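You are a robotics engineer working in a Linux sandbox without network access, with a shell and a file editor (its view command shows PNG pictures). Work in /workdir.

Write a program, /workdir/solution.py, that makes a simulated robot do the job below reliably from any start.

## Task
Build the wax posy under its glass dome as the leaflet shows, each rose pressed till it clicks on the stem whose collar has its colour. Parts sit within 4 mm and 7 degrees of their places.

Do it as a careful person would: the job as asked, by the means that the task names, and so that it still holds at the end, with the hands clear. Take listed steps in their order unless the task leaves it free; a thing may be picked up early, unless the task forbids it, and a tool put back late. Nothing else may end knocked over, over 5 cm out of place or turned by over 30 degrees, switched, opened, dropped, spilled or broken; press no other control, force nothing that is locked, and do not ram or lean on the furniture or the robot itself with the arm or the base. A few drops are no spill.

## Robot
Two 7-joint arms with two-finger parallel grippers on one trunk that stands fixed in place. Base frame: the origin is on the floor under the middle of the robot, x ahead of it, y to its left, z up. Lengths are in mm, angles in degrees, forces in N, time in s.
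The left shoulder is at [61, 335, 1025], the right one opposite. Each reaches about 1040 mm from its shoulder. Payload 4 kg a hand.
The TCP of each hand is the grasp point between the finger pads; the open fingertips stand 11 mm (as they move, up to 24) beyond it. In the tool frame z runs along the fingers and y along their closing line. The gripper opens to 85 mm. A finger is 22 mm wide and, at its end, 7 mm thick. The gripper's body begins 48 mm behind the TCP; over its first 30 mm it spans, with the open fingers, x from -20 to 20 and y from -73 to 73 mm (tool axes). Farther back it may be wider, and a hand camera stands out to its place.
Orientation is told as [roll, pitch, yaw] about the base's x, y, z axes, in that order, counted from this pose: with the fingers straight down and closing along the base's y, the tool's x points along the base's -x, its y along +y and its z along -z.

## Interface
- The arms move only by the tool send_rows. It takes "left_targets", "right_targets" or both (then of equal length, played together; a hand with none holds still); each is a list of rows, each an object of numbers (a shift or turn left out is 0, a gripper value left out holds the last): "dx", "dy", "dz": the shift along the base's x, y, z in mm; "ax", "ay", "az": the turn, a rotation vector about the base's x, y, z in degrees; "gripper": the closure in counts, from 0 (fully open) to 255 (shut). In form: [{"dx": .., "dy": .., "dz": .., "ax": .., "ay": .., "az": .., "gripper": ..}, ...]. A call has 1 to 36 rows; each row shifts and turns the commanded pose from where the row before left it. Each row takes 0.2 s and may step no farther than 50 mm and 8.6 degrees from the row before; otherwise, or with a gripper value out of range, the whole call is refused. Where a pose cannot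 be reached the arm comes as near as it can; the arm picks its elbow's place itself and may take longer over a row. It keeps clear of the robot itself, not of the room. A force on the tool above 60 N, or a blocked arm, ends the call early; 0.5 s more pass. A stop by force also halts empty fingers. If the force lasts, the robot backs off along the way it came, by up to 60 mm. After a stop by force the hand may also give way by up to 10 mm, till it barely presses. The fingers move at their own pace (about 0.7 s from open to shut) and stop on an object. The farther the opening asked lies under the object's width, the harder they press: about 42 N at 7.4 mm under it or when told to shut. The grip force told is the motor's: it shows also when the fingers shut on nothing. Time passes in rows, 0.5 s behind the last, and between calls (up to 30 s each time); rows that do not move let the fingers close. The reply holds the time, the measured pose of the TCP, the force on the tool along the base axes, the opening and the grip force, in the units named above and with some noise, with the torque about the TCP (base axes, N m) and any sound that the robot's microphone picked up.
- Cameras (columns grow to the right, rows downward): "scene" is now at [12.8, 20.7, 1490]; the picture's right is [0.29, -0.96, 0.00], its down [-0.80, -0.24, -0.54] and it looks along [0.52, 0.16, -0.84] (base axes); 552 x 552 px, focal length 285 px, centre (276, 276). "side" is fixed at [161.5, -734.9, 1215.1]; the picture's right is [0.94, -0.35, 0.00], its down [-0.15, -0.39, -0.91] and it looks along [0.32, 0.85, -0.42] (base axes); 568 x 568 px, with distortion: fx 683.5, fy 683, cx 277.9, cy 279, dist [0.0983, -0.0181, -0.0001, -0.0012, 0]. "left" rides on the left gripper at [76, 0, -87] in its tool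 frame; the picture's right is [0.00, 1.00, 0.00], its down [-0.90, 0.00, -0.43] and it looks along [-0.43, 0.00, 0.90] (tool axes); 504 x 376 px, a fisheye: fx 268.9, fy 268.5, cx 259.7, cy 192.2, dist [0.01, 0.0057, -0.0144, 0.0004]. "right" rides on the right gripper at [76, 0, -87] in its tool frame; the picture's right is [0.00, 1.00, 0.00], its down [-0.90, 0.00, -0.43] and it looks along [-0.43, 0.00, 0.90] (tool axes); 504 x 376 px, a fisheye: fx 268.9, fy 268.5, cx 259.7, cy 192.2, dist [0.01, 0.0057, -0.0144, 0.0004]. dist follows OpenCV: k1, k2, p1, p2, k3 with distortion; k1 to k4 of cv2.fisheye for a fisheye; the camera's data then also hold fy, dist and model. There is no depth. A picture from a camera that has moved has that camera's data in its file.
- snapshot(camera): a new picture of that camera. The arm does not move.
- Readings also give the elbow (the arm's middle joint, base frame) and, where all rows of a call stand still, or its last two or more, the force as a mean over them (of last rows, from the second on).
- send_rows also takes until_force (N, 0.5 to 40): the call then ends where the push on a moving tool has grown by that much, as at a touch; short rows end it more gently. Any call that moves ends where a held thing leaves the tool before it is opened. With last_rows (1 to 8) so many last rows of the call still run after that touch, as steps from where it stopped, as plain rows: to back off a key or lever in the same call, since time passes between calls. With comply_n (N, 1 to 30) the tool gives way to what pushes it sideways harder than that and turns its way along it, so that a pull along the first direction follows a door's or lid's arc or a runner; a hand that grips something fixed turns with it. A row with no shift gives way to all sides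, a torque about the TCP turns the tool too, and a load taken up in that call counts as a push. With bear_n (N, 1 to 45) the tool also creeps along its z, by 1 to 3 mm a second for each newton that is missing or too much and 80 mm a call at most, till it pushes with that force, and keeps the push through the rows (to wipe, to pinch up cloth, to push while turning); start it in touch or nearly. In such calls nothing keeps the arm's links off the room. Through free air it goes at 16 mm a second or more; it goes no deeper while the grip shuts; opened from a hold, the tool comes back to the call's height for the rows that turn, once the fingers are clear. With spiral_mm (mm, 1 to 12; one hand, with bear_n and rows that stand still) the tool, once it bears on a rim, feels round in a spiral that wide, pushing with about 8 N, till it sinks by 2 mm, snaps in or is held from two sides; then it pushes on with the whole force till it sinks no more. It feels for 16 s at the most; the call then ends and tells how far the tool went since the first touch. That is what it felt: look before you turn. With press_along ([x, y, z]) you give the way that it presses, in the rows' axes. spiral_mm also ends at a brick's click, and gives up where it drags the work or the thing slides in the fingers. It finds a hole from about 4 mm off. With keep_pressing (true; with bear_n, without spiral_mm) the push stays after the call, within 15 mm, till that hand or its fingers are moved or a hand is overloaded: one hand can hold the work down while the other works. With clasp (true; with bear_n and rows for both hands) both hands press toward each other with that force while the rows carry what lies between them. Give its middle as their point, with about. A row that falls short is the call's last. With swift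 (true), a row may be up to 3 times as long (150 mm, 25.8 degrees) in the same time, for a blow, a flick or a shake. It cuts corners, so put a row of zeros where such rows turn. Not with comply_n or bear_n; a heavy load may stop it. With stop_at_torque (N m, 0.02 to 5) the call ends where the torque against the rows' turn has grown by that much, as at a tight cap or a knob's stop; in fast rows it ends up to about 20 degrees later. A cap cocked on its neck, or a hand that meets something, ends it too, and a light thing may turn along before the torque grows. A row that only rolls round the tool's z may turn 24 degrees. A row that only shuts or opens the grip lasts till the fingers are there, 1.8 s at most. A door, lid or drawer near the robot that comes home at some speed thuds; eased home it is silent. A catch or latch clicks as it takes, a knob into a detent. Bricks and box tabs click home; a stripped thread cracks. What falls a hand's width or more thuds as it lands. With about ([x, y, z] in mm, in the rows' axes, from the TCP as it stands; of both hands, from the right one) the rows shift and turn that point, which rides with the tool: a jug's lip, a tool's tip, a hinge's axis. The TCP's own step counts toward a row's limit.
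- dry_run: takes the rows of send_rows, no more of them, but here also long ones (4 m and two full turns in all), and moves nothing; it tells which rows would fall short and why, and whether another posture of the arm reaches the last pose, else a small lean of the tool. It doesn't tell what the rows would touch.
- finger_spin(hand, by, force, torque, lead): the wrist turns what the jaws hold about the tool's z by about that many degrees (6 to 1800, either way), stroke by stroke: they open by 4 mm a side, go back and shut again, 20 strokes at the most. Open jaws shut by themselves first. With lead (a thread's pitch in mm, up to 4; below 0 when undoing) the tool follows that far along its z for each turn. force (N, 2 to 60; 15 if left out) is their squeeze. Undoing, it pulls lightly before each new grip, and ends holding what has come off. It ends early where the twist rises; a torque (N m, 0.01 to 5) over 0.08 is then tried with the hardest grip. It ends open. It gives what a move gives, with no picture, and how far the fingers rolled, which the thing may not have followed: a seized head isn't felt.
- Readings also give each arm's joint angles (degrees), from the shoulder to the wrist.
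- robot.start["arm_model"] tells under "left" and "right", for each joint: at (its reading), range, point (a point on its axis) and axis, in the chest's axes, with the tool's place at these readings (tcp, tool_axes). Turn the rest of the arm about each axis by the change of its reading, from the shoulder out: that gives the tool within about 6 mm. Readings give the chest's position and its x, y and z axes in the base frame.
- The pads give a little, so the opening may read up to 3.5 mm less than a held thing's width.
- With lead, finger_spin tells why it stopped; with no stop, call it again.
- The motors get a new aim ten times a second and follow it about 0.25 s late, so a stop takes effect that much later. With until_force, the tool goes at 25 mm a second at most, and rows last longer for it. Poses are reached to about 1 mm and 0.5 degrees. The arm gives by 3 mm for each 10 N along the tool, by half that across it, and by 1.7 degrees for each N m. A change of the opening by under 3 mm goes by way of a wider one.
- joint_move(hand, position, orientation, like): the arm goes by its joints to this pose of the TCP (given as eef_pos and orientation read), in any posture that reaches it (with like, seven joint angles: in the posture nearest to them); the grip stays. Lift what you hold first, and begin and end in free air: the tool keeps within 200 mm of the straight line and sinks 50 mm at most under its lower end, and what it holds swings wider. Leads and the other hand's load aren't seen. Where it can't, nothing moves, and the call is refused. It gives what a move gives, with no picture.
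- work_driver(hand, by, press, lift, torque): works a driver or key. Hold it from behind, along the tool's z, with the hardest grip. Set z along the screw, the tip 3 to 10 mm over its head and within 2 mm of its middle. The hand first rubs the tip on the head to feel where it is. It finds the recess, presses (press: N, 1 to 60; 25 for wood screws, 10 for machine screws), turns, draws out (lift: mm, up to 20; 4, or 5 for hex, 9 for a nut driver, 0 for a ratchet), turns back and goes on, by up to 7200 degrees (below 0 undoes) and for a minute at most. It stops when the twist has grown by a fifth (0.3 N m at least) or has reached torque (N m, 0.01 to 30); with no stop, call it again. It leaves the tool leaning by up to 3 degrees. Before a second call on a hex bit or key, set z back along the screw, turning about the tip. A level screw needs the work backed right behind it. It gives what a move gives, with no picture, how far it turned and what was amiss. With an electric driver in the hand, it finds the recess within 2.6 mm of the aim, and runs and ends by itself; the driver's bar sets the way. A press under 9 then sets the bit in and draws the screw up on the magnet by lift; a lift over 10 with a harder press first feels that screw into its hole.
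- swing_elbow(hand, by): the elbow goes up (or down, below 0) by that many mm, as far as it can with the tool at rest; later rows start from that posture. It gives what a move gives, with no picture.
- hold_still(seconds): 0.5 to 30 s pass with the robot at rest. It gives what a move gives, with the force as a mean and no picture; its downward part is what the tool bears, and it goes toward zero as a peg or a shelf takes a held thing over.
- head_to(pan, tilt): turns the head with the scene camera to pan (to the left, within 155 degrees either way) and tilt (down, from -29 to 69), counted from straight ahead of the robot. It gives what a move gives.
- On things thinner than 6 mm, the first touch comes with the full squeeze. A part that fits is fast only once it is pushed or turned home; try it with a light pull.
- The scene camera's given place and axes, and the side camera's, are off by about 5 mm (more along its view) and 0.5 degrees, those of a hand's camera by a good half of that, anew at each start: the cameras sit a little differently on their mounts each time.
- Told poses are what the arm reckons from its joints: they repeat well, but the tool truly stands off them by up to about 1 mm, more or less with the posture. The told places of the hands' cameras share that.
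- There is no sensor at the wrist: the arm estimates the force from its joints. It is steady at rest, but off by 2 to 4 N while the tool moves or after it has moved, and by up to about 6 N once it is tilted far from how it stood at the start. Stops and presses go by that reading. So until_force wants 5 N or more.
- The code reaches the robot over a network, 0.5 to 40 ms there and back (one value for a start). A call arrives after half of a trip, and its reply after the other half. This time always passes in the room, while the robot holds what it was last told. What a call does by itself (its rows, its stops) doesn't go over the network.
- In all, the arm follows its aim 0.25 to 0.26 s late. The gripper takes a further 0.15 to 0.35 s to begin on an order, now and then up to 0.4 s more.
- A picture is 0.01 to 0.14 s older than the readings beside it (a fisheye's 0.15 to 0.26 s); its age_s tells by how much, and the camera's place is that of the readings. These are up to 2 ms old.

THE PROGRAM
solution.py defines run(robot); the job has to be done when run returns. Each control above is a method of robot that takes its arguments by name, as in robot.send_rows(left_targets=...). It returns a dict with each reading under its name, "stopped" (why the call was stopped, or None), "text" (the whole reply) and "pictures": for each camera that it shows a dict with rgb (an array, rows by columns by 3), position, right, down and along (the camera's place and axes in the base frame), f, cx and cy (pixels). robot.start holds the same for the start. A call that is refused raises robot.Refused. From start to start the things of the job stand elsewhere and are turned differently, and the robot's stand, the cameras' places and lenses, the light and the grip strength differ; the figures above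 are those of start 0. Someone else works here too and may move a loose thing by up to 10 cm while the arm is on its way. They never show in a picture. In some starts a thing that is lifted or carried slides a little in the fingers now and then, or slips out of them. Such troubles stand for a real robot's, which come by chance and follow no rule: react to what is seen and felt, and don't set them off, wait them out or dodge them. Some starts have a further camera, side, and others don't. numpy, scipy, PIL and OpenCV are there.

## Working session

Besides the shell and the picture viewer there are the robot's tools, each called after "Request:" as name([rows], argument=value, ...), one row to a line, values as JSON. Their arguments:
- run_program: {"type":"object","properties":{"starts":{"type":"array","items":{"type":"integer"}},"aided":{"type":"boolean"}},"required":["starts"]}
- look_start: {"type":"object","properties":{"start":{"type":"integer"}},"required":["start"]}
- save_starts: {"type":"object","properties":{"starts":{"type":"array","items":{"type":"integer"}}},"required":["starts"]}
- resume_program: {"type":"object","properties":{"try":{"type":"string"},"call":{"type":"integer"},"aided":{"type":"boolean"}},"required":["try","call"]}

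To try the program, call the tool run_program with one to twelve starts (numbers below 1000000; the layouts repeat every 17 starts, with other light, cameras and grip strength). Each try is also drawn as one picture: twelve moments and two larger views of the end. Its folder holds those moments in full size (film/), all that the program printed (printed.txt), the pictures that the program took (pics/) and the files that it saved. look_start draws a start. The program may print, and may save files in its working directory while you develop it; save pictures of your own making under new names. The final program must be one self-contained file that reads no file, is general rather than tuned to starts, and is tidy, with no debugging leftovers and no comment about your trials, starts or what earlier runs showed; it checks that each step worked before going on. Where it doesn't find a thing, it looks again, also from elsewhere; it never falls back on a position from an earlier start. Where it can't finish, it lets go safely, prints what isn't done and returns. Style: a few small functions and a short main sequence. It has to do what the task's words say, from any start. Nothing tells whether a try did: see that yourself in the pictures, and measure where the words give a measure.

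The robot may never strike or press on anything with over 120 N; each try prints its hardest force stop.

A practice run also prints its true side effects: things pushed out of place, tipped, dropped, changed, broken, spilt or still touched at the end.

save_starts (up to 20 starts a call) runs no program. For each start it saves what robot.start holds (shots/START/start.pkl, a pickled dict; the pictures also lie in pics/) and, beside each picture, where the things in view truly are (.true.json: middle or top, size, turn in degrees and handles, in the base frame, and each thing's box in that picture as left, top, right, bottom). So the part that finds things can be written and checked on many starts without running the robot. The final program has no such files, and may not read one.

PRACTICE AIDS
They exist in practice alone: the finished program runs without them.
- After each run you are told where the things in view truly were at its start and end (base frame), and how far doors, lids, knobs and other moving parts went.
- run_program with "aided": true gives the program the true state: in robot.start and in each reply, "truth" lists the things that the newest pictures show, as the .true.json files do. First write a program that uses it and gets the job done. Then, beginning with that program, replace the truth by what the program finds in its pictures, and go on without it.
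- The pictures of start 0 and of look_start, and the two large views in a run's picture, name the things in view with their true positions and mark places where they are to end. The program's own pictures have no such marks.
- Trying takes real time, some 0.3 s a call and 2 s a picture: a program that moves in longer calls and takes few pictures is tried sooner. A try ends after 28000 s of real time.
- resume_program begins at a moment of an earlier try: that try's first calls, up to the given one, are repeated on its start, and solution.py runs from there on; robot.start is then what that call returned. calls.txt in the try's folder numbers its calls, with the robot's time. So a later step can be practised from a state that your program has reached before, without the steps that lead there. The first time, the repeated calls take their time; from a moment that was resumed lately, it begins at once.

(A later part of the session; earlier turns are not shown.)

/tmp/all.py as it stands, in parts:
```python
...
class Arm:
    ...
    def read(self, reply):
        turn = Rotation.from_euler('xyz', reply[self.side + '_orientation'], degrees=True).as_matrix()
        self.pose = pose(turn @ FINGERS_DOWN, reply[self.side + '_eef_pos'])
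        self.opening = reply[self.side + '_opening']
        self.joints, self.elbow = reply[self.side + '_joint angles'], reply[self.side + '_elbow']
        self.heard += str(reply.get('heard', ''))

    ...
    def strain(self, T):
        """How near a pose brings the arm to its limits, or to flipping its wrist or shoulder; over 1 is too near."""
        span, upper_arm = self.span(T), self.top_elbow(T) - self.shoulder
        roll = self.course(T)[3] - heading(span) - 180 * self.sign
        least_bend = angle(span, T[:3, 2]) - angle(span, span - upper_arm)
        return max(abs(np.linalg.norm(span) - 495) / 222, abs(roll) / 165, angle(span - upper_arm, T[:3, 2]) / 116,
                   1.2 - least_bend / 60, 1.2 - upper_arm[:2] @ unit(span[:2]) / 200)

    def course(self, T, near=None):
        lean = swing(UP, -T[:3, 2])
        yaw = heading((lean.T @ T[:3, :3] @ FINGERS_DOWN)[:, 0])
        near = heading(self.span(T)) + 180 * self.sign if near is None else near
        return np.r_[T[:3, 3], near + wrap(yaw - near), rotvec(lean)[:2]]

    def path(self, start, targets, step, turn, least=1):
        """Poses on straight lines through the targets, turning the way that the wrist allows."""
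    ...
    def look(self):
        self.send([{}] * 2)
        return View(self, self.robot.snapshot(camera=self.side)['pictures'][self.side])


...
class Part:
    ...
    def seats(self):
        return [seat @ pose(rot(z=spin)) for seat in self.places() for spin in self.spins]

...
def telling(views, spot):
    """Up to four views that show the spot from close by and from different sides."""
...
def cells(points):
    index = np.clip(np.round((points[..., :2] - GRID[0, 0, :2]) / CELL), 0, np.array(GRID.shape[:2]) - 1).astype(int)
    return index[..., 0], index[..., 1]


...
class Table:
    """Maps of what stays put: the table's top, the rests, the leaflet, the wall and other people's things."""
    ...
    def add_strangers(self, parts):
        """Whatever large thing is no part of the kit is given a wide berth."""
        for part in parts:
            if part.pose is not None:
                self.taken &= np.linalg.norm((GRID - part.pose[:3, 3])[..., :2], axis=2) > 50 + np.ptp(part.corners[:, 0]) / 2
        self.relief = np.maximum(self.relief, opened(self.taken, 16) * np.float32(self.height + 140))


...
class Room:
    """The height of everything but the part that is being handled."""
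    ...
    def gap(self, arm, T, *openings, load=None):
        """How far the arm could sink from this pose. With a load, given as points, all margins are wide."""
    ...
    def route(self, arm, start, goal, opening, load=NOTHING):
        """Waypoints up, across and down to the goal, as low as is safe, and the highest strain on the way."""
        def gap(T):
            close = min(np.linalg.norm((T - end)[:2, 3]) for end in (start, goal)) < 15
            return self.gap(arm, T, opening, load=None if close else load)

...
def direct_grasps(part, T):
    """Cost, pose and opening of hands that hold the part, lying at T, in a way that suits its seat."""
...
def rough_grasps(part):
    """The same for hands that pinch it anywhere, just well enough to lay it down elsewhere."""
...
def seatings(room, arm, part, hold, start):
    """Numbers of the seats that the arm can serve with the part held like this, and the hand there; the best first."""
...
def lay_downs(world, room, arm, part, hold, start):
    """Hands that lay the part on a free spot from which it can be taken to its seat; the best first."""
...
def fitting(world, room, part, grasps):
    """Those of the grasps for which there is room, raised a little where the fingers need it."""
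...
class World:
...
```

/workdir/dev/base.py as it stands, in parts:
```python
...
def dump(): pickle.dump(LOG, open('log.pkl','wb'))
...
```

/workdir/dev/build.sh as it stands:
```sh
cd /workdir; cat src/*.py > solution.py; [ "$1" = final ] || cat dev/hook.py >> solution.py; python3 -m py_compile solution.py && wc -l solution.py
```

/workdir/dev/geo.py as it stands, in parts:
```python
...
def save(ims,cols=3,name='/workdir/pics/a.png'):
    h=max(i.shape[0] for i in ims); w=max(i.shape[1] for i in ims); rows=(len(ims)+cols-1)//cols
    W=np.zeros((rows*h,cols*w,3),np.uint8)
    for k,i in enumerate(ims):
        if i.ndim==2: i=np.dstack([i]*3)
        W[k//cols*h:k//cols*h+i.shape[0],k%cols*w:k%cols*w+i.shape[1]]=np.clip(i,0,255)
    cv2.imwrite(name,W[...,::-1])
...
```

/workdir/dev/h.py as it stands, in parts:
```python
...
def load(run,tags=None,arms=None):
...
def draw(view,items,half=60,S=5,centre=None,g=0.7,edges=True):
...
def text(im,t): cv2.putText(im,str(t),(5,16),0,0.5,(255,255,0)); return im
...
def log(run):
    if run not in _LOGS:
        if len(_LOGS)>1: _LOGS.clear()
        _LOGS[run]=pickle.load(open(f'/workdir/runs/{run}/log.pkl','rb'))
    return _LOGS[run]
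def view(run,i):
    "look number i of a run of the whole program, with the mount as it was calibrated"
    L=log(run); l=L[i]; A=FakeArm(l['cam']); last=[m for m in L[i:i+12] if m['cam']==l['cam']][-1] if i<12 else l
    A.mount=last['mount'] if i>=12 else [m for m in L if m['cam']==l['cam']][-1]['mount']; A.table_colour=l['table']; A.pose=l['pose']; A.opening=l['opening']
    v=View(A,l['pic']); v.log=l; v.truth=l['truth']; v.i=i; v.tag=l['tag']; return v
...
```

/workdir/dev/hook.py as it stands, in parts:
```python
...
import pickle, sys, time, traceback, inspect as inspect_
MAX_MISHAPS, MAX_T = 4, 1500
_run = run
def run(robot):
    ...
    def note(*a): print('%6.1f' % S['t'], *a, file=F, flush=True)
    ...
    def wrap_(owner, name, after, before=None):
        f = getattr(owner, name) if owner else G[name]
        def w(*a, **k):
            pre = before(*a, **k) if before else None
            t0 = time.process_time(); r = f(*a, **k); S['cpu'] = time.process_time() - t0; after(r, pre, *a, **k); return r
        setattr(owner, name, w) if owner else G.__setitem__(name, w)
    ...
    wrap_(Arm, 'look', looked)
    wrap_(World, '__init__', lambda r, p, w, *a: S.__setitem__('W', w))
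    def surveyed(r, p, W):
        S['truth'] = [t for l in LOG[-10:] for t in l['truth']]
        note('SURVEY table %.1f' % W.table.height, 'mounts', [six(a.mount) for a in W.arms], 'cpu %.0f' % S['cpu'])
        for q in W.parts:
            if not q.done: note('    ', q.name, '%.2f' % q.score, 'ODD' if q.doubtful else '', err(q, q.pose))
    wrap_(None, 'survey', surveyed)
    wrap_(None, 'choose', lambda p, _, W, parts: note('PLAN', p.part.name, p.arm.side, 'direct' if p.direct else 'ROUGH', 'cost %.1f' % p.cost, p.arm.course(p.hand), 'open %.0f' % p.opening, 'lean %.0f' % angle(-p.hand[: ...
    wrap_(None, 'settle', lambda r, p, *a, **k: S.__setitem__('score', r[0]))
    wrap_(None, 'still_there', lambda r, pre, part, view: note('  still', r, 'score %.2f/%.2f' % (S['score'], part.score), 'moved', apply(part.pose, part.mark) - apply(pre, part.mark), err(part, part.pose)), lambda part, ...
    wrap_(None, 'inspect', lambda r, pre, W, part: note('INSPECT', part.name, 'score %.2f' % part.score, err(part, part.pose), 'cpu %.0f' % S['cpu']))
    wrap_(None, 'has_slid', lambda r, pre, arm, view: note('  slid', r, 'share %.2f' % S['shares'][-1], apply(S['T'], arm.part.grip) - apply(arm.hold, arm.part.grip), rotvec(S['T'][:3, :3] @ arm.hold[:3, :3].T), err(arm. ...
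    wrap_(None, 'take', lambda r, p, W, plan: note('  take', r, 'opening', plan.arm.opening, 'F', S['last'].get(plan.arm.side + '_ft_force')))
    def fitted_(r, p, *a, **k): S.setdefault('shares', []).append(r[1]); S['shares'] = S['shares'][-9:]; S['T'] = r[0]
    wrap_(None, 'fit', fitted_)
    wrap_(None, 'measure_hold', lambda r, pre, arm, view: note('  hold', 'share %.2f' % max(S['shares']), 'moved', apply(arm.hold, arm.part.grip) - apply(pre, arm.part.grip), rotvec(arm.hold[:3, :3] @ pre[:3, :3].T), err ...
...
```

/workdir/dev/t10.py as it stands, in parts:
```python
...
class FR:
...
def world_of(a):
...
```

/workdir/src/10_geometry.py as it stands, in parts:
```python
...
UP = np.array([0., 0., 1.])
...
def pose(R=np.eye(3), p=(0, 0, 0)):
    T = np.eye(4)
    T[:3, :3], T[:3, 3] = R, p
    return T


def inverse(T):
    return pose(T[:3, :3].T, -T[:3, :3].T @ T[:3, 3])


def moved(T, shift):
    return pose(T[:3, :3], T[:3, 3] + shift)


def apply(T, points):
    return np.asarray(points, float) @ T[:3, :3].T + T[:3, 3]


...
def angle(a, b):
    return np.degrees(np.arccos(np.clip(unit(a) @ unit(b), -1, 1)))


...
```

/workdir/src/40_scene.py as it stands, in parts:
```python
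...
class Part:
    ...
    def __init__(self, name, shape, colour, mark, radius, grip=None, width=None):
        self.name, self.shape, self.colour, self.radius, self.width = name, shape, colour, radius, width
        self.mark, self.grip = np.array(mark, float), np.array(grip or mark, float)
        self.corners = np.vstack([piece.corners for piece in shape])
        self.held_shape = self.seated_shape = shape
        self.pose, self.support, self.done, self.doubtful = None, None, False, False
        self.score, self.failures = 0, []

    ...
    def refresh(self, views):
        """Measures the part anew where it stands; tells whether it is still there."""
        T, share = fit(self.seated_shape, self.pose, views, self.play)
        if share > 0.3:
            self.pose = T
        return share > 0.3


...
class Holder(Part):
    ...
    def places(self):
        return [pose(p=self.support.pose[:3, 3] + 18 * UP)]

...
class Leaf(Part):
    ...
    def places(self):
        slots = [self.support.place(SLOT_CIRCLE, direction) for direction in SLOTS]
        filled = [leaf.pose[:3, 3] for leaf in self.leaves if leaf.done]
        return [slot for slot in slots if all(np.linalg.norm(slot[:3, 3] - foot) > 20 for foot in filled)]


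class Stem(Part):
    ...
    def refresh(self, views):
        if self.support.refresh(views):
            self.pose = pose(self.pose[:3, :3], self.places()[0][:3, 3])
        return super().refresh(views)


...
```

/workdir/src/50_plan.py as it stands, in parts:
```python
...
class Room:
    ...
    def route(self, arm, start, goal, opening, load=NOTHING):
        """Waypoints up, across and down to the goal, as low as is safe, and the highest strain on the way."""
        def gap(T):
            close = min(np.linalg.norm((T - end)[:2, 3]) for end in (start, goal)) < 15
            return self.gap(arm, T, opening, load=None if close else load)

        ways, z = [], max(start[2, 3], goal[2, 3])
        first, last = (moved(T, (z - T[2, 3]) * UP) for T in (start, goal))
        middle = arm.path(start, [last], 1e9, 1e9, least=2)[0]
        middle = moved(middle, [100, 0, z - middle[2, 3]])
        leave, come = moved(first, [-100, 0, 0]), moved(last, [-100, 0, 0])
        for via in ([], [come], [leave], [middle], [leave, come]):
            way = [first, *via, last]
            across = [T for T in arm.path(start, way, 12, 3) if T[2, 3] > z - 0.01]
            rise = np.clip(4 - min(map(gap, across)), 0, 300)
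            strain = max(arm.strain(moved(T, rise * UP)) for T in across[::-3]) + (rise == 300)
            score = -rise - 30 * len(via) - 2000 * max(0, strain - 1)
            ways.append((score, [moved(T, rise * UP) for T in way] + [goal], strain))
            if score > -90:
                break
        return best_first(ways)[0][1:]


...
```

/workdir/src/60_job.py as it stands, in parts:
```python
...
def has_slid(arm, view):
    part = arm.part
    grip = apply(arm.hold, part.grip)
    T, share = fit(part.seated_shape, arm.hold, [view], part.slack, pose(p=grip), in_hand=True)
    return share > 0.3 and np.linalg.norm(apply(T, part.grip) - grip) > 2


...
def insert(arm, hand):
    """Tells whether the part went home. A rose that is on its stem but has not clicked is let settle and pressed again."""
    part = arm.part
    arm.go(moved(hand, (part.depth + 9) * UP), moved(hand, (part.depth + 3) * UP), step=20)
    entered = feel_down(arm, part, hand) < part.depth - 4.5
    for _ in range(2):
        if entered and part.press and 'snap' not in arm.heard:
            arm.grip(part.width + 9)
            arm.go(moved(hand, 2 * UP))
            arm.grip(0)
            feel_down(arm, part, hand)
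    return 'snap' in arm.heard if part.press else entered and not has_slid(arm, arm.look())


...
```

```bash
cd /workdir && grep -A14 SURVEY runs/015_start0/trace.txt | head -34 | cut -c1-150; cat dev/t4.py | head -30; python - <<'E'
import pickle
for r in ('015_start0','015_start5'):
    L=pickle.load(open(f'runs/{r}/log.pkl','rb'))
    print(r,' '.join(f"{i}:{l['tag'].split('<')[1] if 'look_from' in l['tag'] else l['tag'].split('<')[0]}@{l['t']:.0f}" for i,l in enumerate(L) if i==0 or l['tag']!=L[i-1]['tag']))
E
```

```text
  55.6 SURVEY table 739.9 mounts [array([ 1.8,  1.2,  2.2,  0.1, -0.2, -0.3]), array([-0.8,  0.4,  2.3,  0.2, -0.3, -0.5])] cpu 23
  55.6      base 0.00  at [451.3 100.2 753.4] tilt 0 ERR [1.3 0.2 0.4] true tilt 0 yaw -90.0
  55.6      holder 0.92  at [296.2 169.1 755.9] tilt 0 yaw 98 ERR [ 0.2  0.1 -0.1] true tilt 0 yaw -112.0
  55.6      leaf 0.80 ODD at [ 336.5 -187.3  743.2] tilt 73 yaw 94 ERR [ 2.5 -1.3  0.2] true tilt 73 yaw 94.0
  55.6      leaf 0.79 ODD at [ 617.6 -176.   743.2] tilt 73 yaw -29 ERR [ 3.6 -0.   0.2] true tilt 73 yaw -28.0
  55.6      leaf 0.77 ODD at [ 299.8 -172.4  743.2] tilt 73 yaw 11 ERR [ 1.8 -0.4  0.2] true tilt 73 yaw 12.0
  55.6      yellow stem 0.66  at [460.  -21.4 770.9] tilt 0 ERR [ 1.  -0.4 -0.1] true tilt 0 yaw -90.0
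  55.6      red stem 0.58  at [ 461.  -101.6  777.4] tilt 0 ERR [ 2.  -0.6  0.4] true tilt 0 yaw -90.0
  55.6      pink stem 0.66  at [460.5 -61.4 783.9] tilt 0 ERR [ 1.5 -0.4 -0.1] true tilt 0 yaw -90.0
  55.6      white stem 0.73  at [ 460.6 -141.5  798.4] tilt 0 ERR [ 1.6 -0.5  0.4] true tilt 0 yaw -90.0
  55.6      yellow rose 0.85  at [ 502.4 -200.5  756.6] tilt 0 ERR [ 3.4 -0.5 -0.4] true tilt 0 yaw -104.0
  55.6      red rose 0.95  at [335.7  12.2 756.6] tilt 0 ERR [ 1.7 -0.8 -0.4] true tilt 0 yaw -61.0
  55.6      pink rose 0.99  at [ 346.2 -130.1  766.6] tilt 0 ERR [ 2.2 -1.1 -0.4] true tilt 0 yaw 18.0
  55.6      white rose 1.00  at [370.2 -63.2 766.6] tilt 0 ERR [ 2.2 -0.2 -0.4] true tilt 0 yaw 138.0
  55.6      dome 0.91  at [400.1 352.9 831.6] tilt 0 ERR [ 0.1 -0.1  0.6] true tilt 0 yaw 123.0
--
 148.5 SURVEY table 739.9 mounts [array([ 1.8,  1.2,  2.2,  0.1, -0.2, -0.3]), array([-0.8,  0.4,  2.3,  0.2, -0.3, -0.5])] cpu 23
 148.5      base 0.00  at [451.3 100.2 753.4] tilt 0 ERR [1.3 0.2 0.4] true tilt 0 yaw -90.0
 148.5      holder 0.92  at [296.4 169.1 755.9] tilt 0 yaw 98 ERR [ 0.4  0.1 -0.1] true tilt 0 yaw -112.0
 148.5      leaf 0.83 ODD at [ 336.6 -187.3  743.2] tilt 73 yaw 95 ERR [ 2.6 -1.3  0.2] true tilt 73 yaw 94.0
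 148.5      leaf 0.78 ODD at [ 299.9 -172.4  743.2] tilt 73 yaw 12 ERR [ 1.9 -0.4  0.2] true tilt 73 yaw 12.0
 148.5      leaf 0.67 ODD at [ 617.1 -179.3  743.2] tilt 73 yaw 140 ERR [ 3.1 -3.3  0.2] true tilt 73 yaw -28.0
 148.5      yellow stem 0.66  at [459.9 -21.4 770.9] tilt 0 ERR [ 0.9 -0.4 -0.1] true tilt 0 yaw -90.0
 148.5      red stem 0.54  at [ 460.5 -101.3  777.4] tilt 0 ERR [ 1.5 -0.3  0.4] true tilt 0 yaw -90.0
 148.5      pink stem 0.65  at [460.2 -61.5 783.9] tilt 0 ERR [ 1.2 -0.5 -0.1] true tilt 0 yaw -90.0
 148.5      white stem 0.71  at [ 460.4 -141.4  798.4] tilt 0 ERR [ 1.4 -0.4  0.4] true tilt 0 yaw -90.0
 148.5      yellow rose 0.87  at [ 502.3 -200.5  756.6] tilt 0 ERR [ 3.3 -0.5 -0.4] true tilt 0 yaw -104.0
 148.5      red rose 0.96  at [335.7  12.5 756.6] tilt 0 ERR [ 1.7 -0.5 -0.4] true tilt 0 yaw -61.0
 148.5      pink rose 1.00  at [ 346.6 -130.4  766.6] tilt 0 ERR [ 2.6 -1.4 -0.4] true tilt 0 yaw 18.0
 148.5      white rose 1.00  at [369.6 -63.5 766.6] tilt 0 ERR [ 1.6 -0.5 -0.4] true tilt 0 yaw 138.0
 148.5      dome 0.90  at [400.1 352.9 831.6] tilt 0 ERR [ 0.1 -0.1  0.6] true tilt 0 yaw 123.0
--
 642.9 SURVEY table 740.5 mounts [array([ 1.8,  1.2,  2.2,  0.1, -0.2, -0.3]), array([-0.8,  0.4,  2.3,  0.2, -0.3, -0.5])] cpu 8
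 642.9      base 0.00  at [450.9  99.3 754. ] tilt 0 ERR [ 0.9 -0.7  1. ] true tilt 0 yaw -90.0
exec(open('/workdir/dev/h.py').read())
NAMES={'base':'walnut base','holder':'green stem holder','leaf':'wax leaf','dome':'glass dome','yellow stem':'short stem','red stem':'medium stem','pink stem':'long stem','white stem':'tall stem',**{c+' rose':c+' wax rose' for c in STEMS}}
def centre(part,T):
    return apply(T,(0,6,24) if part.name=='leaf' else (0,0,part.corners[:,2].max()/2))
if __name__=='__main__':
  R={}
  for run in [SURVEYS[int(a)] for a in sys.argv[1:]]:
    V=load(run); tr=truths(V); V=[v for v in V if v.tag=='survey']; t0=time.time()
    for A in {v.arm for v in V}: calibrate(A,[v for v in V if v.arm is A])
    B=np.array([t for t in tr if t['name']=='walnut base'][0]['centre'])
    def allowed(p):
        d=p-B; return (d[:,0]>-200)&(d[:,0]<240)&(d[:,1]>-350)&(d[:,1]<460)&~((d[:,0]>128)&(abs(d[:,1]+25)<235))
    for part in kit()[:3]+kit()[5:]:
        t0=time.time(); F=recognise(part,V,740,allowed); out=[]
        for s,T in F[:4 if part.name=='leaf' else 2]:
            c=centre(part,T); t=min((t for t in tr if t['name']==NAMES[part.name]),key=lambda t:np.linalg.norm(c-t['centre'])); e=c-t['centre']
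            if np.linalg.norm(e)>15: out.append('%.2f X'%s)
            else: out.append('%.2f %s t%d/%d'%(s,'%d,%d,%d'%tuple(e.round()),angle(T[:3,2],UP),t['tilt'])+(' y%d'%wrap(heading(T[:3,0])-t['yaw']) if part.name=='leaf' else ' y%d'%wrap(heading(T[:3,0])-t['yaw']-90,120) if part.name=='holder' else ''))
        R.setdefault(part.name,[]).append('%s:%s'%(run[9:],' | '.join(out)))
  pickle.dump(R,open('/tmp/R%s.pkl'%sys.argv[1],'wb'))
015_start0 0:find_base@13 1:sweep@18 21:take@181 23:aim@195 25:insert@204 26:put@208 27:inspect@216 36:take@282 38:aim@298 40:insert@308 41:put@311 42:take@320 44:inspect@353 47:take@382 49:aim@397 51:insert@407 52:put@410 53:take@424 55:inspect@466 58:take@488 60:aim@503 62:insert@513 63:put@516 64:take@523 66:aim@537 68:insert@548 69:put@551 70:take@565 72:sweep@591 82:inspect@656 85:sweep@682 95:inspect@750 98:sweep@776 108:inspect@841
015_start5 0:find_base@13 1:sweep@17 11:take@82 13:sweep@100 23:take@176 25:aim@189 27:insert@198 28:put@202 29:take@210 31:inspect@239 34:take@272 36:sweep@294 46:inspect@373 49:take@420 51:inspect@456 54:take@481 56:aim@501 58:insert@512 59:put@514 60:take@558 62:inspect@596 65:take@627 67:aim@645 69:insert@655 70:put@658 71:sweep@700
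```

```bash
cd /workdir && cat > dev/w.py <<'E'
# rebuilds the World of a run as it was just before look number i (or after the last look, with i=None)
exec(open('/workdir/dev/t10.py').read().split("def world_of")[0])
def rebuild(run,i,busy=None):
    L=log(run); W=World(FR()); last=max(k for k in range(i+1) if 'sweep' in L[k]['tag']); first=last
    while 'sweep' in L[first-1]['tag']: first-=1
    first=max(first,last-9); f='/tmp/tab_%s_%d.pkl'%(run,last)
    nxt=L[min(i+1,len(L)-1)]
    for p,T,d in zip(W.parts,nxt['poses'],nxt['done']): p.pose=T; p.done=d; p.score=0.8
    if not os.path.exists(f):
        t=Table([view(run,k) for k in range(first,last+1)],W.base.pose)
        ref=next((l['poses'] for l in L[last+1:] if 'sweep' not in l['tag']),nxt['poses'])
        t.add_strangers([types.SimpleNamespace(pose=T,corners=p.corners) for p,T in zip(W.parts,ref)]); pickle.dump(t.__dict__,open(f,'wb'))
    W.table=Table.__new__(Table); W.table.__dict__=pickle.load(open(f,'rb'))
    W.busy=W.arms[L[i]['cam']=='right']; W.busy.pose=L[i]['pose']; W.busy.opening=L[i]['opening']
    return W
def dumped(path):
    d=pickle.load(open(path,'rb')); W=World(FR()); W.table=Table.__new__(Table); W.table.__dict__=d['table']
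    for p,T,done in zip(W.parts,d['poses'],d['done']): p.pose=T; p.done=done; p.score=0.8
    for a,T,j in zip(W.arms,d['arms'],d['joints']): a.pose=T; a.joints=j
    W.busy=W.arms[d['busy']]; return W
def why(W,p,direct,n=5):
    room=Room(W,p); t0=time.time()
    G=sorted(direct_grasps(p,p.pose) if direct else rough_grasps(p),key=itemgetter(0))
    F=sorted(fitting(W,room,p,G),key=itemgetter(0))
    R=[(hand,o,a) for c,hand,o in G for a in W.arms if a.strain(hand)<1]
    print(p.name,'direct' if direct else 'rough',len(G),'reach',len(R),'fit',len(F),'best gap %.1f'%max([-99]+[room.gap(a,h,o,min(o-7,p.width)) for h,o,a in R]),'%.1fs'%(time.time()-t0))
    for cost,arm,hand,o in F[:n]:
        hold=inverse(hand)@p.pose; t0=time.time()
        goals=[g for *_,g in seatings(room,arm,p,hold,hand)] if direct else list(islice(lay_downs(W,room,arm,p,hold,hand),2))
        there,s=room.route(arm,arm.pose,moved(hand,70*UP),o)
        on=[room.route(arm,hand,moved(g,45*UP),p.width,apply(hold,p.corners)) for g in goals[:2]]
        print('   ',arm.side,'%.1f'%cost,arm.course(hand).round(),'there z %.0f s %.2f'%(there[-2][2,3],s),'goals',len(goals),['z %.0f s %.2f'%(w[-2][2,3],s) for w,s in on],'%.1fs'%(time.time()-t0))
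def relief_pic(W,centre,half=50,size=300,without=None):
    i,j=cells(np.asarray(centre,float)); R=np.pad(Room(W,without).relief,half,mode='edge')[i:i+2*half,j:j+2*half]
    return np.ascontiguousarray(cv2.resize(cv2.applyColorMap(np.uint8(np.clip((R-740)*4,0,255)),cv2.COLORMAP_JET)[::-1,::-1,::-1],(size,size),interpolation=cv2.INTER_NEAREST))
E
cat > /tmp/a.py <<'E'
exec(open('/workdir/dev/w.py').read())
W=rebuild('015_start0',20); W.busy.pose=log('015_start0')[10]['pose']
why(W,W.parts[1],True)
W=rebuild('015_start0',84); p=W.parts[6]; p.pose=log('015_start0')[86]['poses'][6]; print(p.pose)
why(W,p,True); why(W,p,False)
ims=[relief_pic(W,p.pose[:3,3],100,500)]
W=rebuild('015_start5',70); p=[q for q in W.parts[2:5] if not q.done][0]; print(p.pose)
why(W,p,True); why(W,p,False)
ims+=[relief_pic(W,p.pose[:3,3],100,500)]
save(ims,2)
E
python /tmp/a.py
```

```text
holder direct 240 reach 372 fit 358 best gap 20.2 0.5s
    right 0.4 [296. 169. 785. -37.   0.   0.] there z 997 s 1.16 goals 3 ['z 848 s 0.53', 'z 848 s 0.71'] 0.1s
    right 0.4 [296. 169. 785. -52.   0.   0.] there z 997 s 1.16 goals 3 ['z 848 s 0.62', 'z 848 s 0.53'] 0.1s
    right 0.5 [296. 169. 785. -67.   0.   0.] there z 997 s 1.16 goals 3 ['z 848 s 0.53', 'z 848 s 0.53'] 0.1s
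    right 0.5 [296. 169. 785. -22.   0.   0.] there z 997 s 1.16 goals 3 ['z 848 s 0.57', 'z 848 s 0.80'] 0.1s
    right 0.5 [296. 169. 785. -82.   0.   0.] there z 997 s 1.16 goals 2 ['z 848 s 0.53', 'z 848 s 0.53'] 0.1s
[[ -0.07   0.05   1.   455.88]
 [ -1.     0.    -0.07   2.77]
 [ -0.01  -1.     0.05 743.84]
 [  0.     0.     0.     1.  ]]
red stem direct 12 reach 0 fit 0 best gap -99.0 0.0s
red stem rough 1008 reach 1426 fit 0 best gap -4.3 1.6s
[[  0.87   0.2    0.44 293.8 ]
 [  0.48  -0.37  -0.79 151.04]
 [ -0.     0.91  -0.42 755.65]
 [  0.     0.     0.     1.  ]]
leaf direct 4 reach 4 fit 0 best gap -21.6 0.0s
leaf rough 5040 reach 6364 fit 1905 best gap 2.1 7.3s
    right 4.3 [298. 144. 767. -60.   0.   0.] there z 853 s 0.82 goals 0 [] 0.2s
    right 5.2 [298. 144. 767. -60. -13.  -8.] there z 853 s 0.82 goals 0 [] 0.2s
    right 5.7 [298. 143. 769. -60.  13.   8.] there z 853 s 0.78 goals 0 [] 0.2s
    right 6.3 [ 298.  144.  767. -240.    0.    0.] there z 853 s 0.81 goals 0 [] 0.3s
    right 6.7 [ 298.  143.  769. -240.   13.    8.] there z 853 s 0.81 goals 0 [] 0.3s
```

View /workdir/pics/a.png

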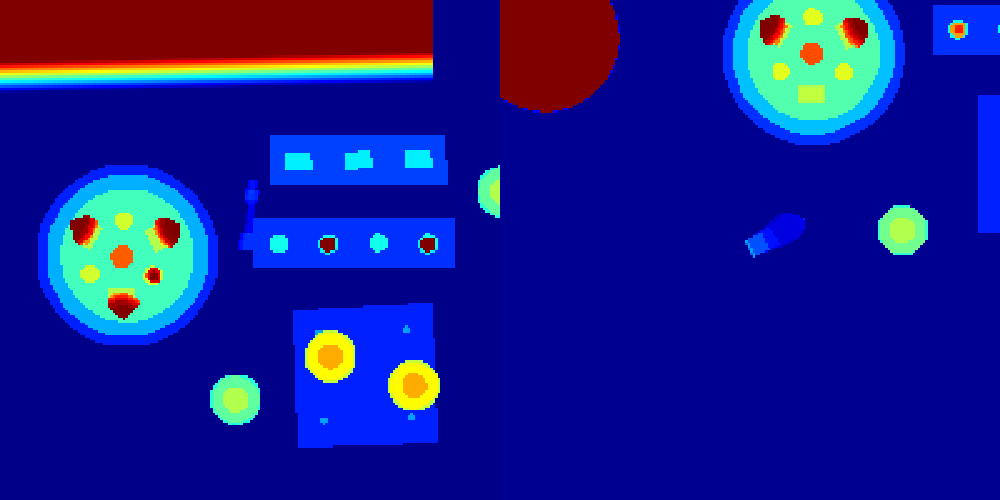

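```bash
cd /workdir && cat > /tmp/a.py <<'E'
exec(open('/workdir/dev/w.py').read())
exec('def world_of'+open('/workdir/dev/t10.py').read().split("def world_of")[1].split("if __name__")[0])
ims=[];ims2=[]
for a,xy in ((3,(810,-260)),(4,(627,-256)),(7,(515,-99)),(8,(613,-73)),(9,(642,-123))):
    W=world_of(a); h=W.parts[1]; h.pose=h.seats()[0]; h.done=True
    p=min(W.parts[2:5],key=lambda p:np.linalg.norm(p.pose[:2,3]-xy)); print('L',a,'base',W.base.pose[:3,3].round(),'mark',apply(p.pose,p.mark).round(),'tilt %.0f'%angle(p.pose[:3,2],UP))
    why(W,p,False,2)
    ims.append(text(relief_pic(W,apply(p.pose,p.mark),50,300),a))
    V=[v for v in load(SURVEYS[a]) if v.tag=='survey']; v=telling(V,apply(p.pose,p.mark))[0]
    ims2.append(draw(v,[(p.shape,p.pose)],half=50,S=3,edges=False))
save(ims+ims2,5)
E
timeout 550 python /tmp/a.py
```

```text
L 3 base [600.  50. 740.] mark [ 810. -293.  747.] tilt 75
leaf rough 5040 reach 1428 fit 0 best gap -6.0 4.4s
L 4 base [450.  50. 740.] mark [ 656. -271.  749.] tilt 73
leaf rough 5040 reach 3792 fit 0 best gap -8.6 5.6s
L 7 base [450. 100. 740.] mark [512. -68. 752.] tilt 112
leaf rough 5040 reach 6756 fit 2 best gap -3.4 7.1s
    left 16.6 [517. -82. 776.  75. -43.  12.] there z 1000 s 0.77 goals 0 [] 0.4s
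    right 19.3 [ 517.  -82.  776. -285.  -43.   12.] there z 1000 s 1.10 goals 0 [] 0.4s
L 8 base [500.  50. 740.] mark [ 621. -102.  757.] tilt 62
leaf rough 5040 reach 5246 fit 0 best gap -4.3 6.3s
L 9 base [550.  50. 740.] mark [654. -93. 750.] tilt 80
leaf rough 5040 reach 4556 fit 0 best gap -10.6 5.9s
```

View /workdir/pics/a.png

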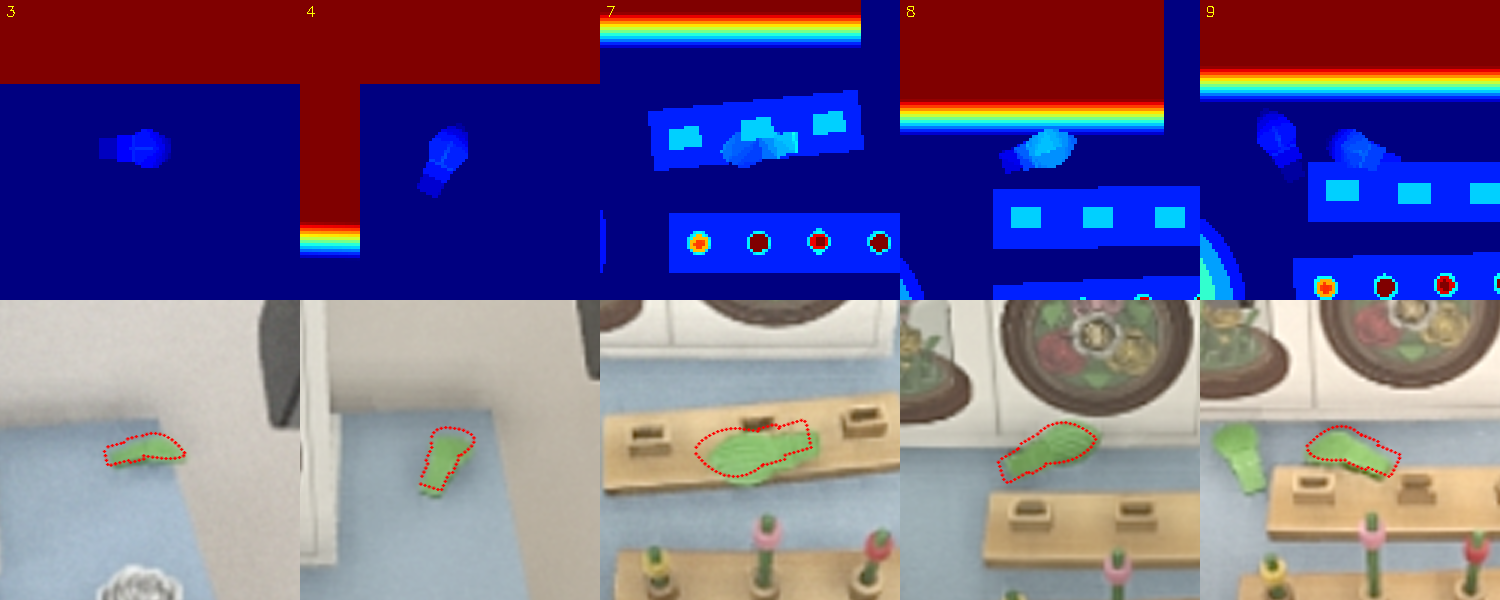

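```bash
cd /workdir && python - <<'E'
import re
def sub(f,a,b,n=1):
    s=open(f).read(); assert a in s,(f,a); open(f,'w').write(s.replace(a,b) if n==0 else s.replace(a,b,n))
sub('src/50_plan.py',"""            strain = max(arm.strain(moved(T, rise * UP)) for T in across[::-3]) + (rise == 300)
""","""            strain = max(arm.strain(moved(T, rise * UP)) for T in across[::-3]) + (rise == 300)
            strain -= max(0, arm.strain(start) - 1)
""")
sub('src/60_job.py',"""    return 'snap' in arm.heard if part.press else entered and not has_slid(arm, arm.look())""",
"""    if part.press:
        return 'snap' in arm.heard
    return entered and not (isinstance(part, Stem) and has_slid(arm, arm.look()))""")
sub('src/40_scene.py',"""        if self.support.refresh(views):
            self.pose = pose(self.pose[:3, :3], self.places()[0][:3, 3])
        return super().refresh(views)""","""        holder_seen = self.support.refresh(views)
        self.pose = pose(self.pose[:3, :3], self.places()[0][:3, 3])
        return super().refresh(views) or holder_seen""")
sub('src/40_scene.py',"np.vstack([piece.corners for piece in shape])","np.vstack([piece.corners for piece in shape if piece.colour != 'cover'])")
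sub('dev/hook.py',"MAX_MISHAPS, MAX_T = 4, 1500","MAX_MISHAPS, MAX_T, STOP_AT = 2, 1800, 'leaf'")
sub('dev/hook.py',"""    wrap_(None, 'choose', lambda p,""","""    def dump(W, parts):
        S['k'] = S.get('k', 0) + 1
        import gzip
        pickle.dump(dict(table=W.table.__dict__, poses=[p.pose for p in W.parts], done=[p.done for p in W.parts], arms=[a.pose for a in W.arms], joints=[a.joints for a in W.arms], busy=W.arms.index(W.busy), truth=S['truth']), gzip.open('choose%d.pkl' % S['k'], 'wb', 1))
        if parts[0].name == STOP_AT: raise KeyboardInterrupt
    wrap_(None, 'choose', lambda *a: None, dump)
    wrap_(None, 'choose', lambda p,""")
sub('dev/hook.py',"note('PLAN', p.part.name","note('PLAN', S['k'], p.part.name")
sub('dev/w.py',"d=pickle.load(open(path,'rb'));","import gzip; d=pickle.load(gzip.open('/workdir/runs/'+path,'rb'));")
E
sh dev/build.sh
```

```text
1419 solution.py
```

Request:
run_program(starts=[3,4,6,7,8,9,13], aided=true)

```text
start 3: the program ran to its end; ended at 149 s after 122 calls; force stops 0; side effects: none; picture: runs/016_start3/film.png
truly, at the start (base frame, mm): green stem holder middle [446.0, 239.0, 756.0], turned 47.0 degrees; short stem middle [614.0, -61.0, 771.0], turned -90.0 degrees; medium stem middle [614.0, -141.0, 777.0], turned -90.0 degrees; long stem middle [614.0, -101.0, 784.0], turned -90.0 degrees; tall stem middle [615.0, -181.0, 798.0], turned -90.0 degrees; wax leaf middle [470.0, 35.0, 743.0], turned 117.0 degrees; wax leaf middle [478.0, 141.0, 743.0], turned -11.0 degrees; wax leaf middle [809.0, -286.0, 740.0], turned -174.0 degrees; glass dome middle [629.0, 332.0, 831.0], turned -141.0 degrees; yellow wax rose middle [464.0, -110.0, 767.0], turned 133.0 degrees; red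 wax rose middle [535.0, -249.0, 757.0], turned -126.0 degrees; pink wax rose middle [601.0, -262.0, 757.0], turned 174.0 degrees; white wax rose middle [679.0, -256.0, 757.0], turned -69.0 degrees; rose rest middle [518.0, -132.0, 749.0], turned -92.0 degrees; stem rest middle [614.0, -121.0, 752.0], turned -90.0 degrees; leaf rest middle [675.0, -135.0, 751.0], turned -90.0 degrees
truly, at the end (base frame, mm): green stem holder middle [600.0, 51.0, 774.0], turned 29.0 degrees; short stem middle [614.0, -61.0, 771.0], turned -90.0 degrees; medium stem middle [614.0, -141.0, 777.0], turned -90.0 degrees; long stem middle [614.0, -101.0, 784.0], turned -90.0 degrees; tall stem middle [615.0, -181.0, 798.0], turned -90.0 degrees; wax leaf middle [470.0, 35.0, 743.0], turned 117.0 degrees; wax leaf middle [478.0, 141.0, 743.0], turned -11.0 degrees; wax leaf middle [809.0, -286.0, 740.0], turned -174.0 degrees; glass dome middle [629.0, 332.0, 831.0], turned -141.0 degrees; yellow wax rose middle [464.0, -110.0, 767.0], turned 133.0 degrees; red wax rose middle [535.0, -249.0, 757.0], turned -126.0 degrees; pink wax rose middle [601.0, -262.0, 757.0], turned 174.0 degrees; white wax rose middle [679.0, -256.0, 757.0], turned -69.0 degrees; leaf rest middle [675.0, -135.0, 751.0], turned -90.0 degrees; red collar middle [480.0, 570.0, 747.0], turned -76.0 degrees; stem rest middle [614.0, -121.0, 752.0], turned -90.0 degrees
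ABORTED
t=149

start 4: the program ran to its end; ended at 250 s after 213 calls; force stops 0; side effects: none; picture: runs/016_start4/film.png
truly, at the start (base frame, mm): green stem holder middle [372.0, 193.0, 756.0], turned -99.0 degrees; short stem middle [464.0, -64.0, 771.0], turned -97.0 degrees; medium stem middle [454.0, -143.0, 777.0], turned -97.0 degrees; long stem middle [459.0, -104.0, 784.0], turned -97.0 degrees; tall stem middle [449.0, -183.0, 798.0], turned -97.0 degrees; wax leaf middle [486.0, -256.0, 743.0], turned 74.0 degrees; wax leaf middle [648.0, -267.0, 743.0], turned -118.0 degrees; wax leaf middle [392.0, -212.0, 743.0], turned 7.0 degrees; glass dome middle [455.0, 348.0, 831.0], turned -127.0 degrees; yellow wax rose middle [298.0, -244.0, 757.0], turned 100.0 degrees; red wax rose middle [332.0, -27.0, 757.0], turned 130.0 degrees; pink wax rose middle [333.0, -171.0, 767.0], turned 85.0 degrees; white wax rose middle [317.0, 48.0, 757.0], turned -129.0 degrees; leaflet middle [639.0, 3.0, 888.0], turned -91.0 degrees; leaf rest middle [525.0, -135.0, 751.0], turned -90.0 degrees; stem rest middle [456.0, -124.0, 752.0], turned -97.0 degrees
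truly, at the end (base frame, mm): green stem holder middle [450.0, 50.0, 774.0], turned -94.0 degrees; short stem middle [464.0, -64.0, 771.0], turned -97.0 degrees; medium stem middle [454.0, -143.0, 777.0], turned -97.0 degrees; long stem middle [459.0, -104.0, 784.0], turned -97.0 degrees; tall stem middle [449.0, -183.0, 798.0], turned -97.0 degrees; wax leaf middle [486.0, -256.0, 743.0], turned 74.0 degrees; wax leaf middle [648.0, -267.0, 743.0], turned -118.0 degrees; wax leaf middle [392.0, -212.0, 743.0], turned 7.0 degrees; glass dome middle [455.0, 348.0, 831.0], turned -127.0 degrees; yellow wax rose middle [298.0, -244.0, 757.0], turned 100.0 degrees; red wax rose middle [332.0, -27.0, 757.0], turned 130.0 degrees; pink wax rose middle [333.0, -171.0, 767.0], turned 85.0 degrees; white wax rose middle [317.0, 48.0, 757.0], turned -129.0 degrees; brass wick pin middle [520.0, 567.0, 807.0], turned -90.0 degrees; black centring cap middle [425.0, 545.0, 748.0], turned -99.0 degrees; red collar middle [330.0, 570.0, 747.0], turned -76.0 degrees
The right arm goes on in an awkward posture.
Starting over, as the holder is no longer held.
Starting over, as there is no way to take the holder.
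Starting over, as there is no way to take the holder.
ABORTED
t=250

start 6: the program ran to its end; ended at 123 s after 104 calls; force stops 0; side effects: none; picture: runs/016_start6/film.png
truly, at the start (base frame, mm): green stem holder middle [329.0, 318.0, 756.0], turned 56.0 degrees; short stem middle [456.0, -70.0, 771.0], turned -95.0 degrees; medium stem middle [449.0, -149.0, 777.0], turned -95.0 degrees; long stem middle [452.0, -109.0, 784.0], turned -95.0 degrees; tall stem middle [446.0, -189.0, 798.0], turned -95.0 degrees; wax leaf middle [533.0, -234.0, 743.0], turned 120.0 degrees; wax leaf middle [431.0, -257.0, 743.0], turned -145.0 degrees; wax leaf middle [509.0, -108.0, 748.0], turned 95.0 degrees; glass dome middle [478.0, 236.0, 831.0], turned -96.0 degrees; yellow wax rose middle [342.0, -272.0, 757.0], turned -20.0 degrees; red wax rose middle [330.0, 154.0, 757.0], turned 149.0 degrees; pink wax rose middle [488.0, -264.0, 757.0], turned -105.0 degrees; white wax rose middle [329.0, 54.0, 757.0], turned 146.0 degrees; leaflet middle [630.0, 59.0, 888.0], turned -90.0 degrees; stem rest middle [451.0, -129.0, 752.0], turned -95.0 degrees; leaf rest middle [525.0, -135.0, 751.0], turned -90.0 degrees
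truly, at the end (base frame, mm): green stem holder middle [450.0, 50.0, 774.0], turned 29.0 degrees; short stem middle [456.0, -70.0, 771.0], turned -95.0 degrees; medium stem middle [449.0, -149.0, 777.0], turned -95.0 degrees; long stem middle [452.0, -109.0, 784.0], turned -95.0 degrees; tall stem middle [446.0, -189.0, 798.0], turned -95.0 degrees; wax leaf middle [533.0, -234.0, 743.0], turned 120.0 degrees; wax leaf middle [431.0, -257.0, 743.0], turned -145.0 degrees; wax leaf middle [509.0, -108.0, 748.0], turned 95.0 degrees; glass dome middle [478.0, 236.0, 831.0], turned -96.0 degrees; yellow wax rose middle [342.0, -272.0, 757.0], turned -20.0 degrees; red wax rose middle [330.0, 154.0, 757.0], turned 149.0 degrees; pink wax rose middle [488.0, -264.0, 757.0], turned -105.0 degrees; white wax rose middle [329.0, 54.0, 757.0], turned 146.0 degrees; stem rest middle [451.0, -129.0, 752.0], turned -95.0 degrees; leaf rest middle [525.0, -135.0, 751.0], turned -90.0 degrees; rose rest middle [350.0, -140.0, 749.0], turned -90.0 degrees
ABORTED
t=123

start 7: the program ran to its end; ended at 159 s after 140 calls; force stops 0; side effects: none; picture: runs/016_start7/film.png
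truly, at the start (base frame, mm): green stem holder middle [343.0, 327.0, 756.0], turned 86.0 degrees; short stem middle [449.0, -34.0, 771.0], turned -90.0 degrees; medium stem middle [449.0, -114.0, 777.0], turned -90.0 degrees; long stem middle [449.0, -74.0, 784.0], turned -90.0 degrees; tall stem middle [449.0, -154.0, 798.0], turned -90.0 degrees; wax leaf middle [289.0, 96.0, 743.0], turned 116.0 degrees; wax leaf middle [514.0, -75.0, 755.0], turned 12.0 degrees; wax leaf middle [591.0, -215.0, 743.0], turned 114.0 degrees; glass dome middle [494.0, 271.0, 831.0], turned -96.0 degrees; yellow wax rose middle [270.0, -1.0, 757.0], turned -105.0 degrees; red wax rose middle [338.0, 21.0, 757.0], turned -9.0 degrees; pink wax rose middle [429.0, -220.0, 757.0], turned 0.0 degrees; white wax rose middle [312.0, -196.0, 757.0], turned -42.0 degrees; leaflet middle [634.0, 70.0, 888.0], turned -90.0 degrees; stem rest middle [449.0, -94.0, 752.0], turned -90.0 degrees; walnut base middle [450.0, 100.0, 753.0], turned -90.0 degrees
truly, at the end (base frame, mm): green stem holder middle [450.0, 100.0, 774.0], turned 30.0 degrees; short stem middle [449.0, -34.0, 771.0], turned -90.0 degrees; medium stem middle [449.0, -114.0, 777.0], turned -90.0 degrees; long stem middle [449.0, -74.0, 784.0], turned -90.0 degrees; tall stem middle [449.0, -154.0, 798.0], turned -90.0 degrees; wax leaf middle [289.0, 96.0, 743.0], turned 116.0 degrees; wax leaf middle [514.0, -75.0, 755.0], turned 12.0 degrees; wax leaf middle [591.0, -215.0, 743.0], turned 114.0 degrees; glass dome middle [494.0, 271.0, 831.0], turned -96.0 degrees; yellow wax rose middle [270.0, -1.0, 757.0], turned -105.0 degrees; red wax rose middle [338.0, 21.0, 757.0], turned -9.0 degrees; pink wax rose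 middle [429.0, -220.0, 757.0], turned 0.0 degrees; white wax rose middle [312.0, -196.0, 757.0], turned -42.0 degrees; stem rest middle [449.0, -94.0, 752.0], turned -90.0 degrees; leaf rest middle [525.0, -73.0, 751.0], turned -84.0 degrees; rose rest middle [350.0, -90.0, 749.0], turned -90.0 degrees
ABORTED
t=159

start 8: the program ran to its end; ended at 146 s after 121 calls; force stops 0; side effects: none; picture: runs/016_start8/film.png
truly, at the start (base frame, mm): green stem holder middle [361.0, 39.0, 756.0], turned -2.0 degrees; short stem middle [512.0, -86.0, 771.0], turned -88.0 degrees; medium stem middle [516.0, -166.0, 777.0], turned -88.0 degrees; long stem middle [514.0, -126.0, 784.0], turned -88.0 degrees; tall stem middle [517.0, -206.0, 798.0], turned -88.0 degrees; wax leaf middle [436.0, -56.0, 743.0], turned 92.0 degrees; wax leaf middle [450.0, -256.0, 743.0], turned 53.0 degrees; wax leaf middle [618.0, -95.0, 752.0], turned 35.0 degrees; glass dome middle [504.0, 286.0, 831.0], turned -94.0 degrees; yellow wax rose middle [409.0, -252.0, 757.0], turned 108.0 degrees; red wax rose middle [325.0, -203.0, 757.0], turned 9.0 degrees; pink wax rose middle [539.0, -274.0, 757.0], turned -163.0 degrees; white wax rose middle [337.0, -109.0, 757.0], turned 139.0 degrees; leaflet middle [686.0, 35.0, 888.0], turned -90.0 degrees; walnut base middle [500.0, 50.0, 753.0], turned -90.0 degrees; leaf rest middle [575.0, -135.0, 751.0], turned -90.0 degrees
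truly, at the end (base frame, mm): green stem holder middle [500.0, 50.0, 774.0], turned -90.0 degrees; short stem middle [512.0, -86.0, 771.0], turned -88.0 degrees; medium stem middle [516.0, -166.0, 777.0], turned -88.0 degrees; long stem middle [514.0, -126.0, 784.0], turned -88.0 degrees; tall stem middle [517.0, -206.0, 798.0], turned -88.0 degrees; wax leaf middle [436.0, -56.0, 743.0], turned 92.0 degrees; wax leaf middle [450.0, -256.0, 743.0], turned 53.0 degrees; wax leaf middle [618.0, -95.0, 752.0], turned 35.0 degrees; glass dome middle [504.0, 286.0, 831.0], turned -94.0 degrees; yellow wax rose middle [409.0, -252.0, 757.0], turned 108.0 degrees; red wax rose middle [325.0, -203.0, 757.0], turned 9.0 degrees; pink wax rose middle [539.0, -274.0, 757.0], turned -163.0 degrees; white wax rose middle [337.0, -109.0, 757.0], turned 139.0 degrees; leaf rest middle [575.0, -135.0, 751.0], turned -90.0 degrees; stem rest middle [515.0, -146.0, 752.0], turned -88.0 degrees; leaflet middle [686.0, 35.0, 888.0], turned -90.0 degrees
ABORTED
t=146

start 9: the program ran to its end; ended at 170 s after 140 calls; force stops 0; side effects: none; picture: runs/016_start9/film.png
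truly, at the start (base frame, mm): green stem holder middle [400.0, 186.0, 756.0], turned 69.0 degrees; short stem middle [562.0, -76.0, 771.0], turned -88.0 degrees; medium stem middle [565.0, -156.0, 777.0], turned -88.0 degrees; long stem middle [563.0, -116.0, 784.0], turned -88.0 degrees; tall stem middle [566.0, -196.0, 798.0], turned -88.0 degrees; wax leaf middle [657.0, -46.0, 743.0], turned -65.0 degrees; wax leaf middle [651.0, -100.0, 748.0], turned -28.0 degrees; wax leaf middle [623.0, -220.0, 747.0], turned 17.0 degrees; glass dome middle [558.0, 248.0, 831.0], turned 105.0 degrees; yellow wax rose middle [551.0, -274.0, 757.0], turned 39.0 degrees; red wax rose middle [454.0, -241.0, 757.0], turned 2.0 degrees; pink wax rose middle [390.0, -43.0, 757.0], turned 89.0 degrees; white wax rose middle [490.0, -68.0, 754.0], turned 39.0 degrees; stem rest middle [564.0, -136.0, 752.0], turned -88.0 degrees; rose rest middle [450.0, -140.0, 749.0], turned -90.0 degrees; leaf rest middle [625.0, -135.0, 751.0], turned -90.0 degrees
truly, at the end (base frame, mm): green stem holder middle [550.0, 50.0, 774.0], turned 30.0 degrees; short stem middle [562.0, -76.0, 771.0], turned -88.0 degrees; medium stem middle [565.0, -156.0, 777.0], turned -88.0 degrees; long stem middle [563.0, -116.0, 784.0], turned -88.0 degrees; tall stem middle [566.0, -196.0, 798.0], turned -88.0 degrees; wax leaf middle [657.0, -46.0, 743.0], turned -65.0 degrees; wax leaf middle [651.0, -100.0, 748.0], turned -28.0 degrees; wax leaf middle [623.0, -220.0, 747.0], turned 17.0 degrees; glass dome middle [558.0, 248.0, 831.0], turned 105.0 degrees; yellow wax rose middle [551.0, -274.0, 757.0], turned 39.0 degrees; red wax rose middle [454.0, -241.0, 757.0], turned 2.0 degrees; pink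 wax rose middle [390.0, -43.0, 757.0], turned 89.0 degrees; white wax rose middle [490.0, -68.0, 754.0], turned 39.0 degrees; stem rest middle [564.0, -136.0, 752.0], turned -88.0 degrees; leaf rest middle [625.0, -135.0, 751.0], turned -90.0 degrees; rose rest middle [450.0, -140.0, 749.0], turned -90.0 degrees
ABORTED
t=170

start 13: the program ran to its end; ended at 130 s after 104 calls; force stops 0; side effects: none; picture: runs/016_start13/film.png
truly, at the start (base frame, mm): green stem holder middle [297.0, 162.0, 756.0], turned 55.0 degrees; short stem middle [461.0, -126.0, 771.0], turned -95.0 degrees; medium stem middle [455.0, -206.0, 777.0], turned -95.0 degrees; long stem middle [458.0, -166.0, 784.0], turned -95.0 degrees; tall stem middle [452.0, -246.0, 798.0], turned -95.0 degrees; wax leaf middle [416.0, -323.0, 743.0], turned -87.0 degrees; wax leaf middle [302.0, 69.0, 743.0], turned 68.0 degrees; wax leaf middle [515.0, -128.0, 748.0], turned 86.0 degrees; glass dome middle [459.0, 285.0, 831.0], turned -99.0 degrees; yellow wax rose middle [275.0, -206.0, 757.0], turned -19.0 degrees; red wax rose middle [341.0, -297.0, 757.0], turned 114.0 degrees; pink wax rose middle [305.0, -112.0, 757.0], turned -88.0 degrees; white wax rose middle [313.0, -35.0, 757.0], turned 49.0 degrees; leaflet middle [635.0, -22.0, 888.0], turned -92.0 degrees; leaf rest middle [530.0, -194.0, 751.0], turned -89.0 degrees; stem rest middle [457.0, -186.0, 752.0], turned -95.0 degrees
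truly, at the end (base frame, mm): green stem holder middle [450.0, 0.0, 774.0], turned 30.0 degrees; short stem middle [461.0, -126.0, 771.0], turned -95.0 degrees; medium stem middle [455.0, -206.0, 777.0], turned -95.0 degrees; long stem middle [458.0, -166.0, 784.0], turned -95.0 degrees; tall stem middle [452.0, -246.0, 798.0], turned -95.0 degrees; wax leaf middle [416.0, -323.0, 743.0], turned -87.0 degrees; wax leaf middle [302.0, 69.0, 743.0], turned 68.0 degrees; wax leaf middle [515.0, -128.0, 748.0], turned 86.0 degrees; glass dome middle [459.0, 285.0, 831.0], turned -99.0 degrees; yellow wax rose middle [275.0, -206.0, 757.0], turned -19.0 degrees; red wax rose middle [341.0, -297.0, 757.0], turned 114.0 degrees; pink wax rose middle [305.0, -112.0, 757.0], turned -88.0 degrees; white wax rose middle [313.0, -35.0, 757.0], turned 49.0 degrees; stem rest middle [457.0, -186.0, 752.0], turned -95.0 degrees; leaf rest middle [530.0, -194.0, 751.0], turned -89.0 degrees; rose rest middle [350.0, -190.0, 749.0], turned -90.0 degrees
ABORTED
t=130
```

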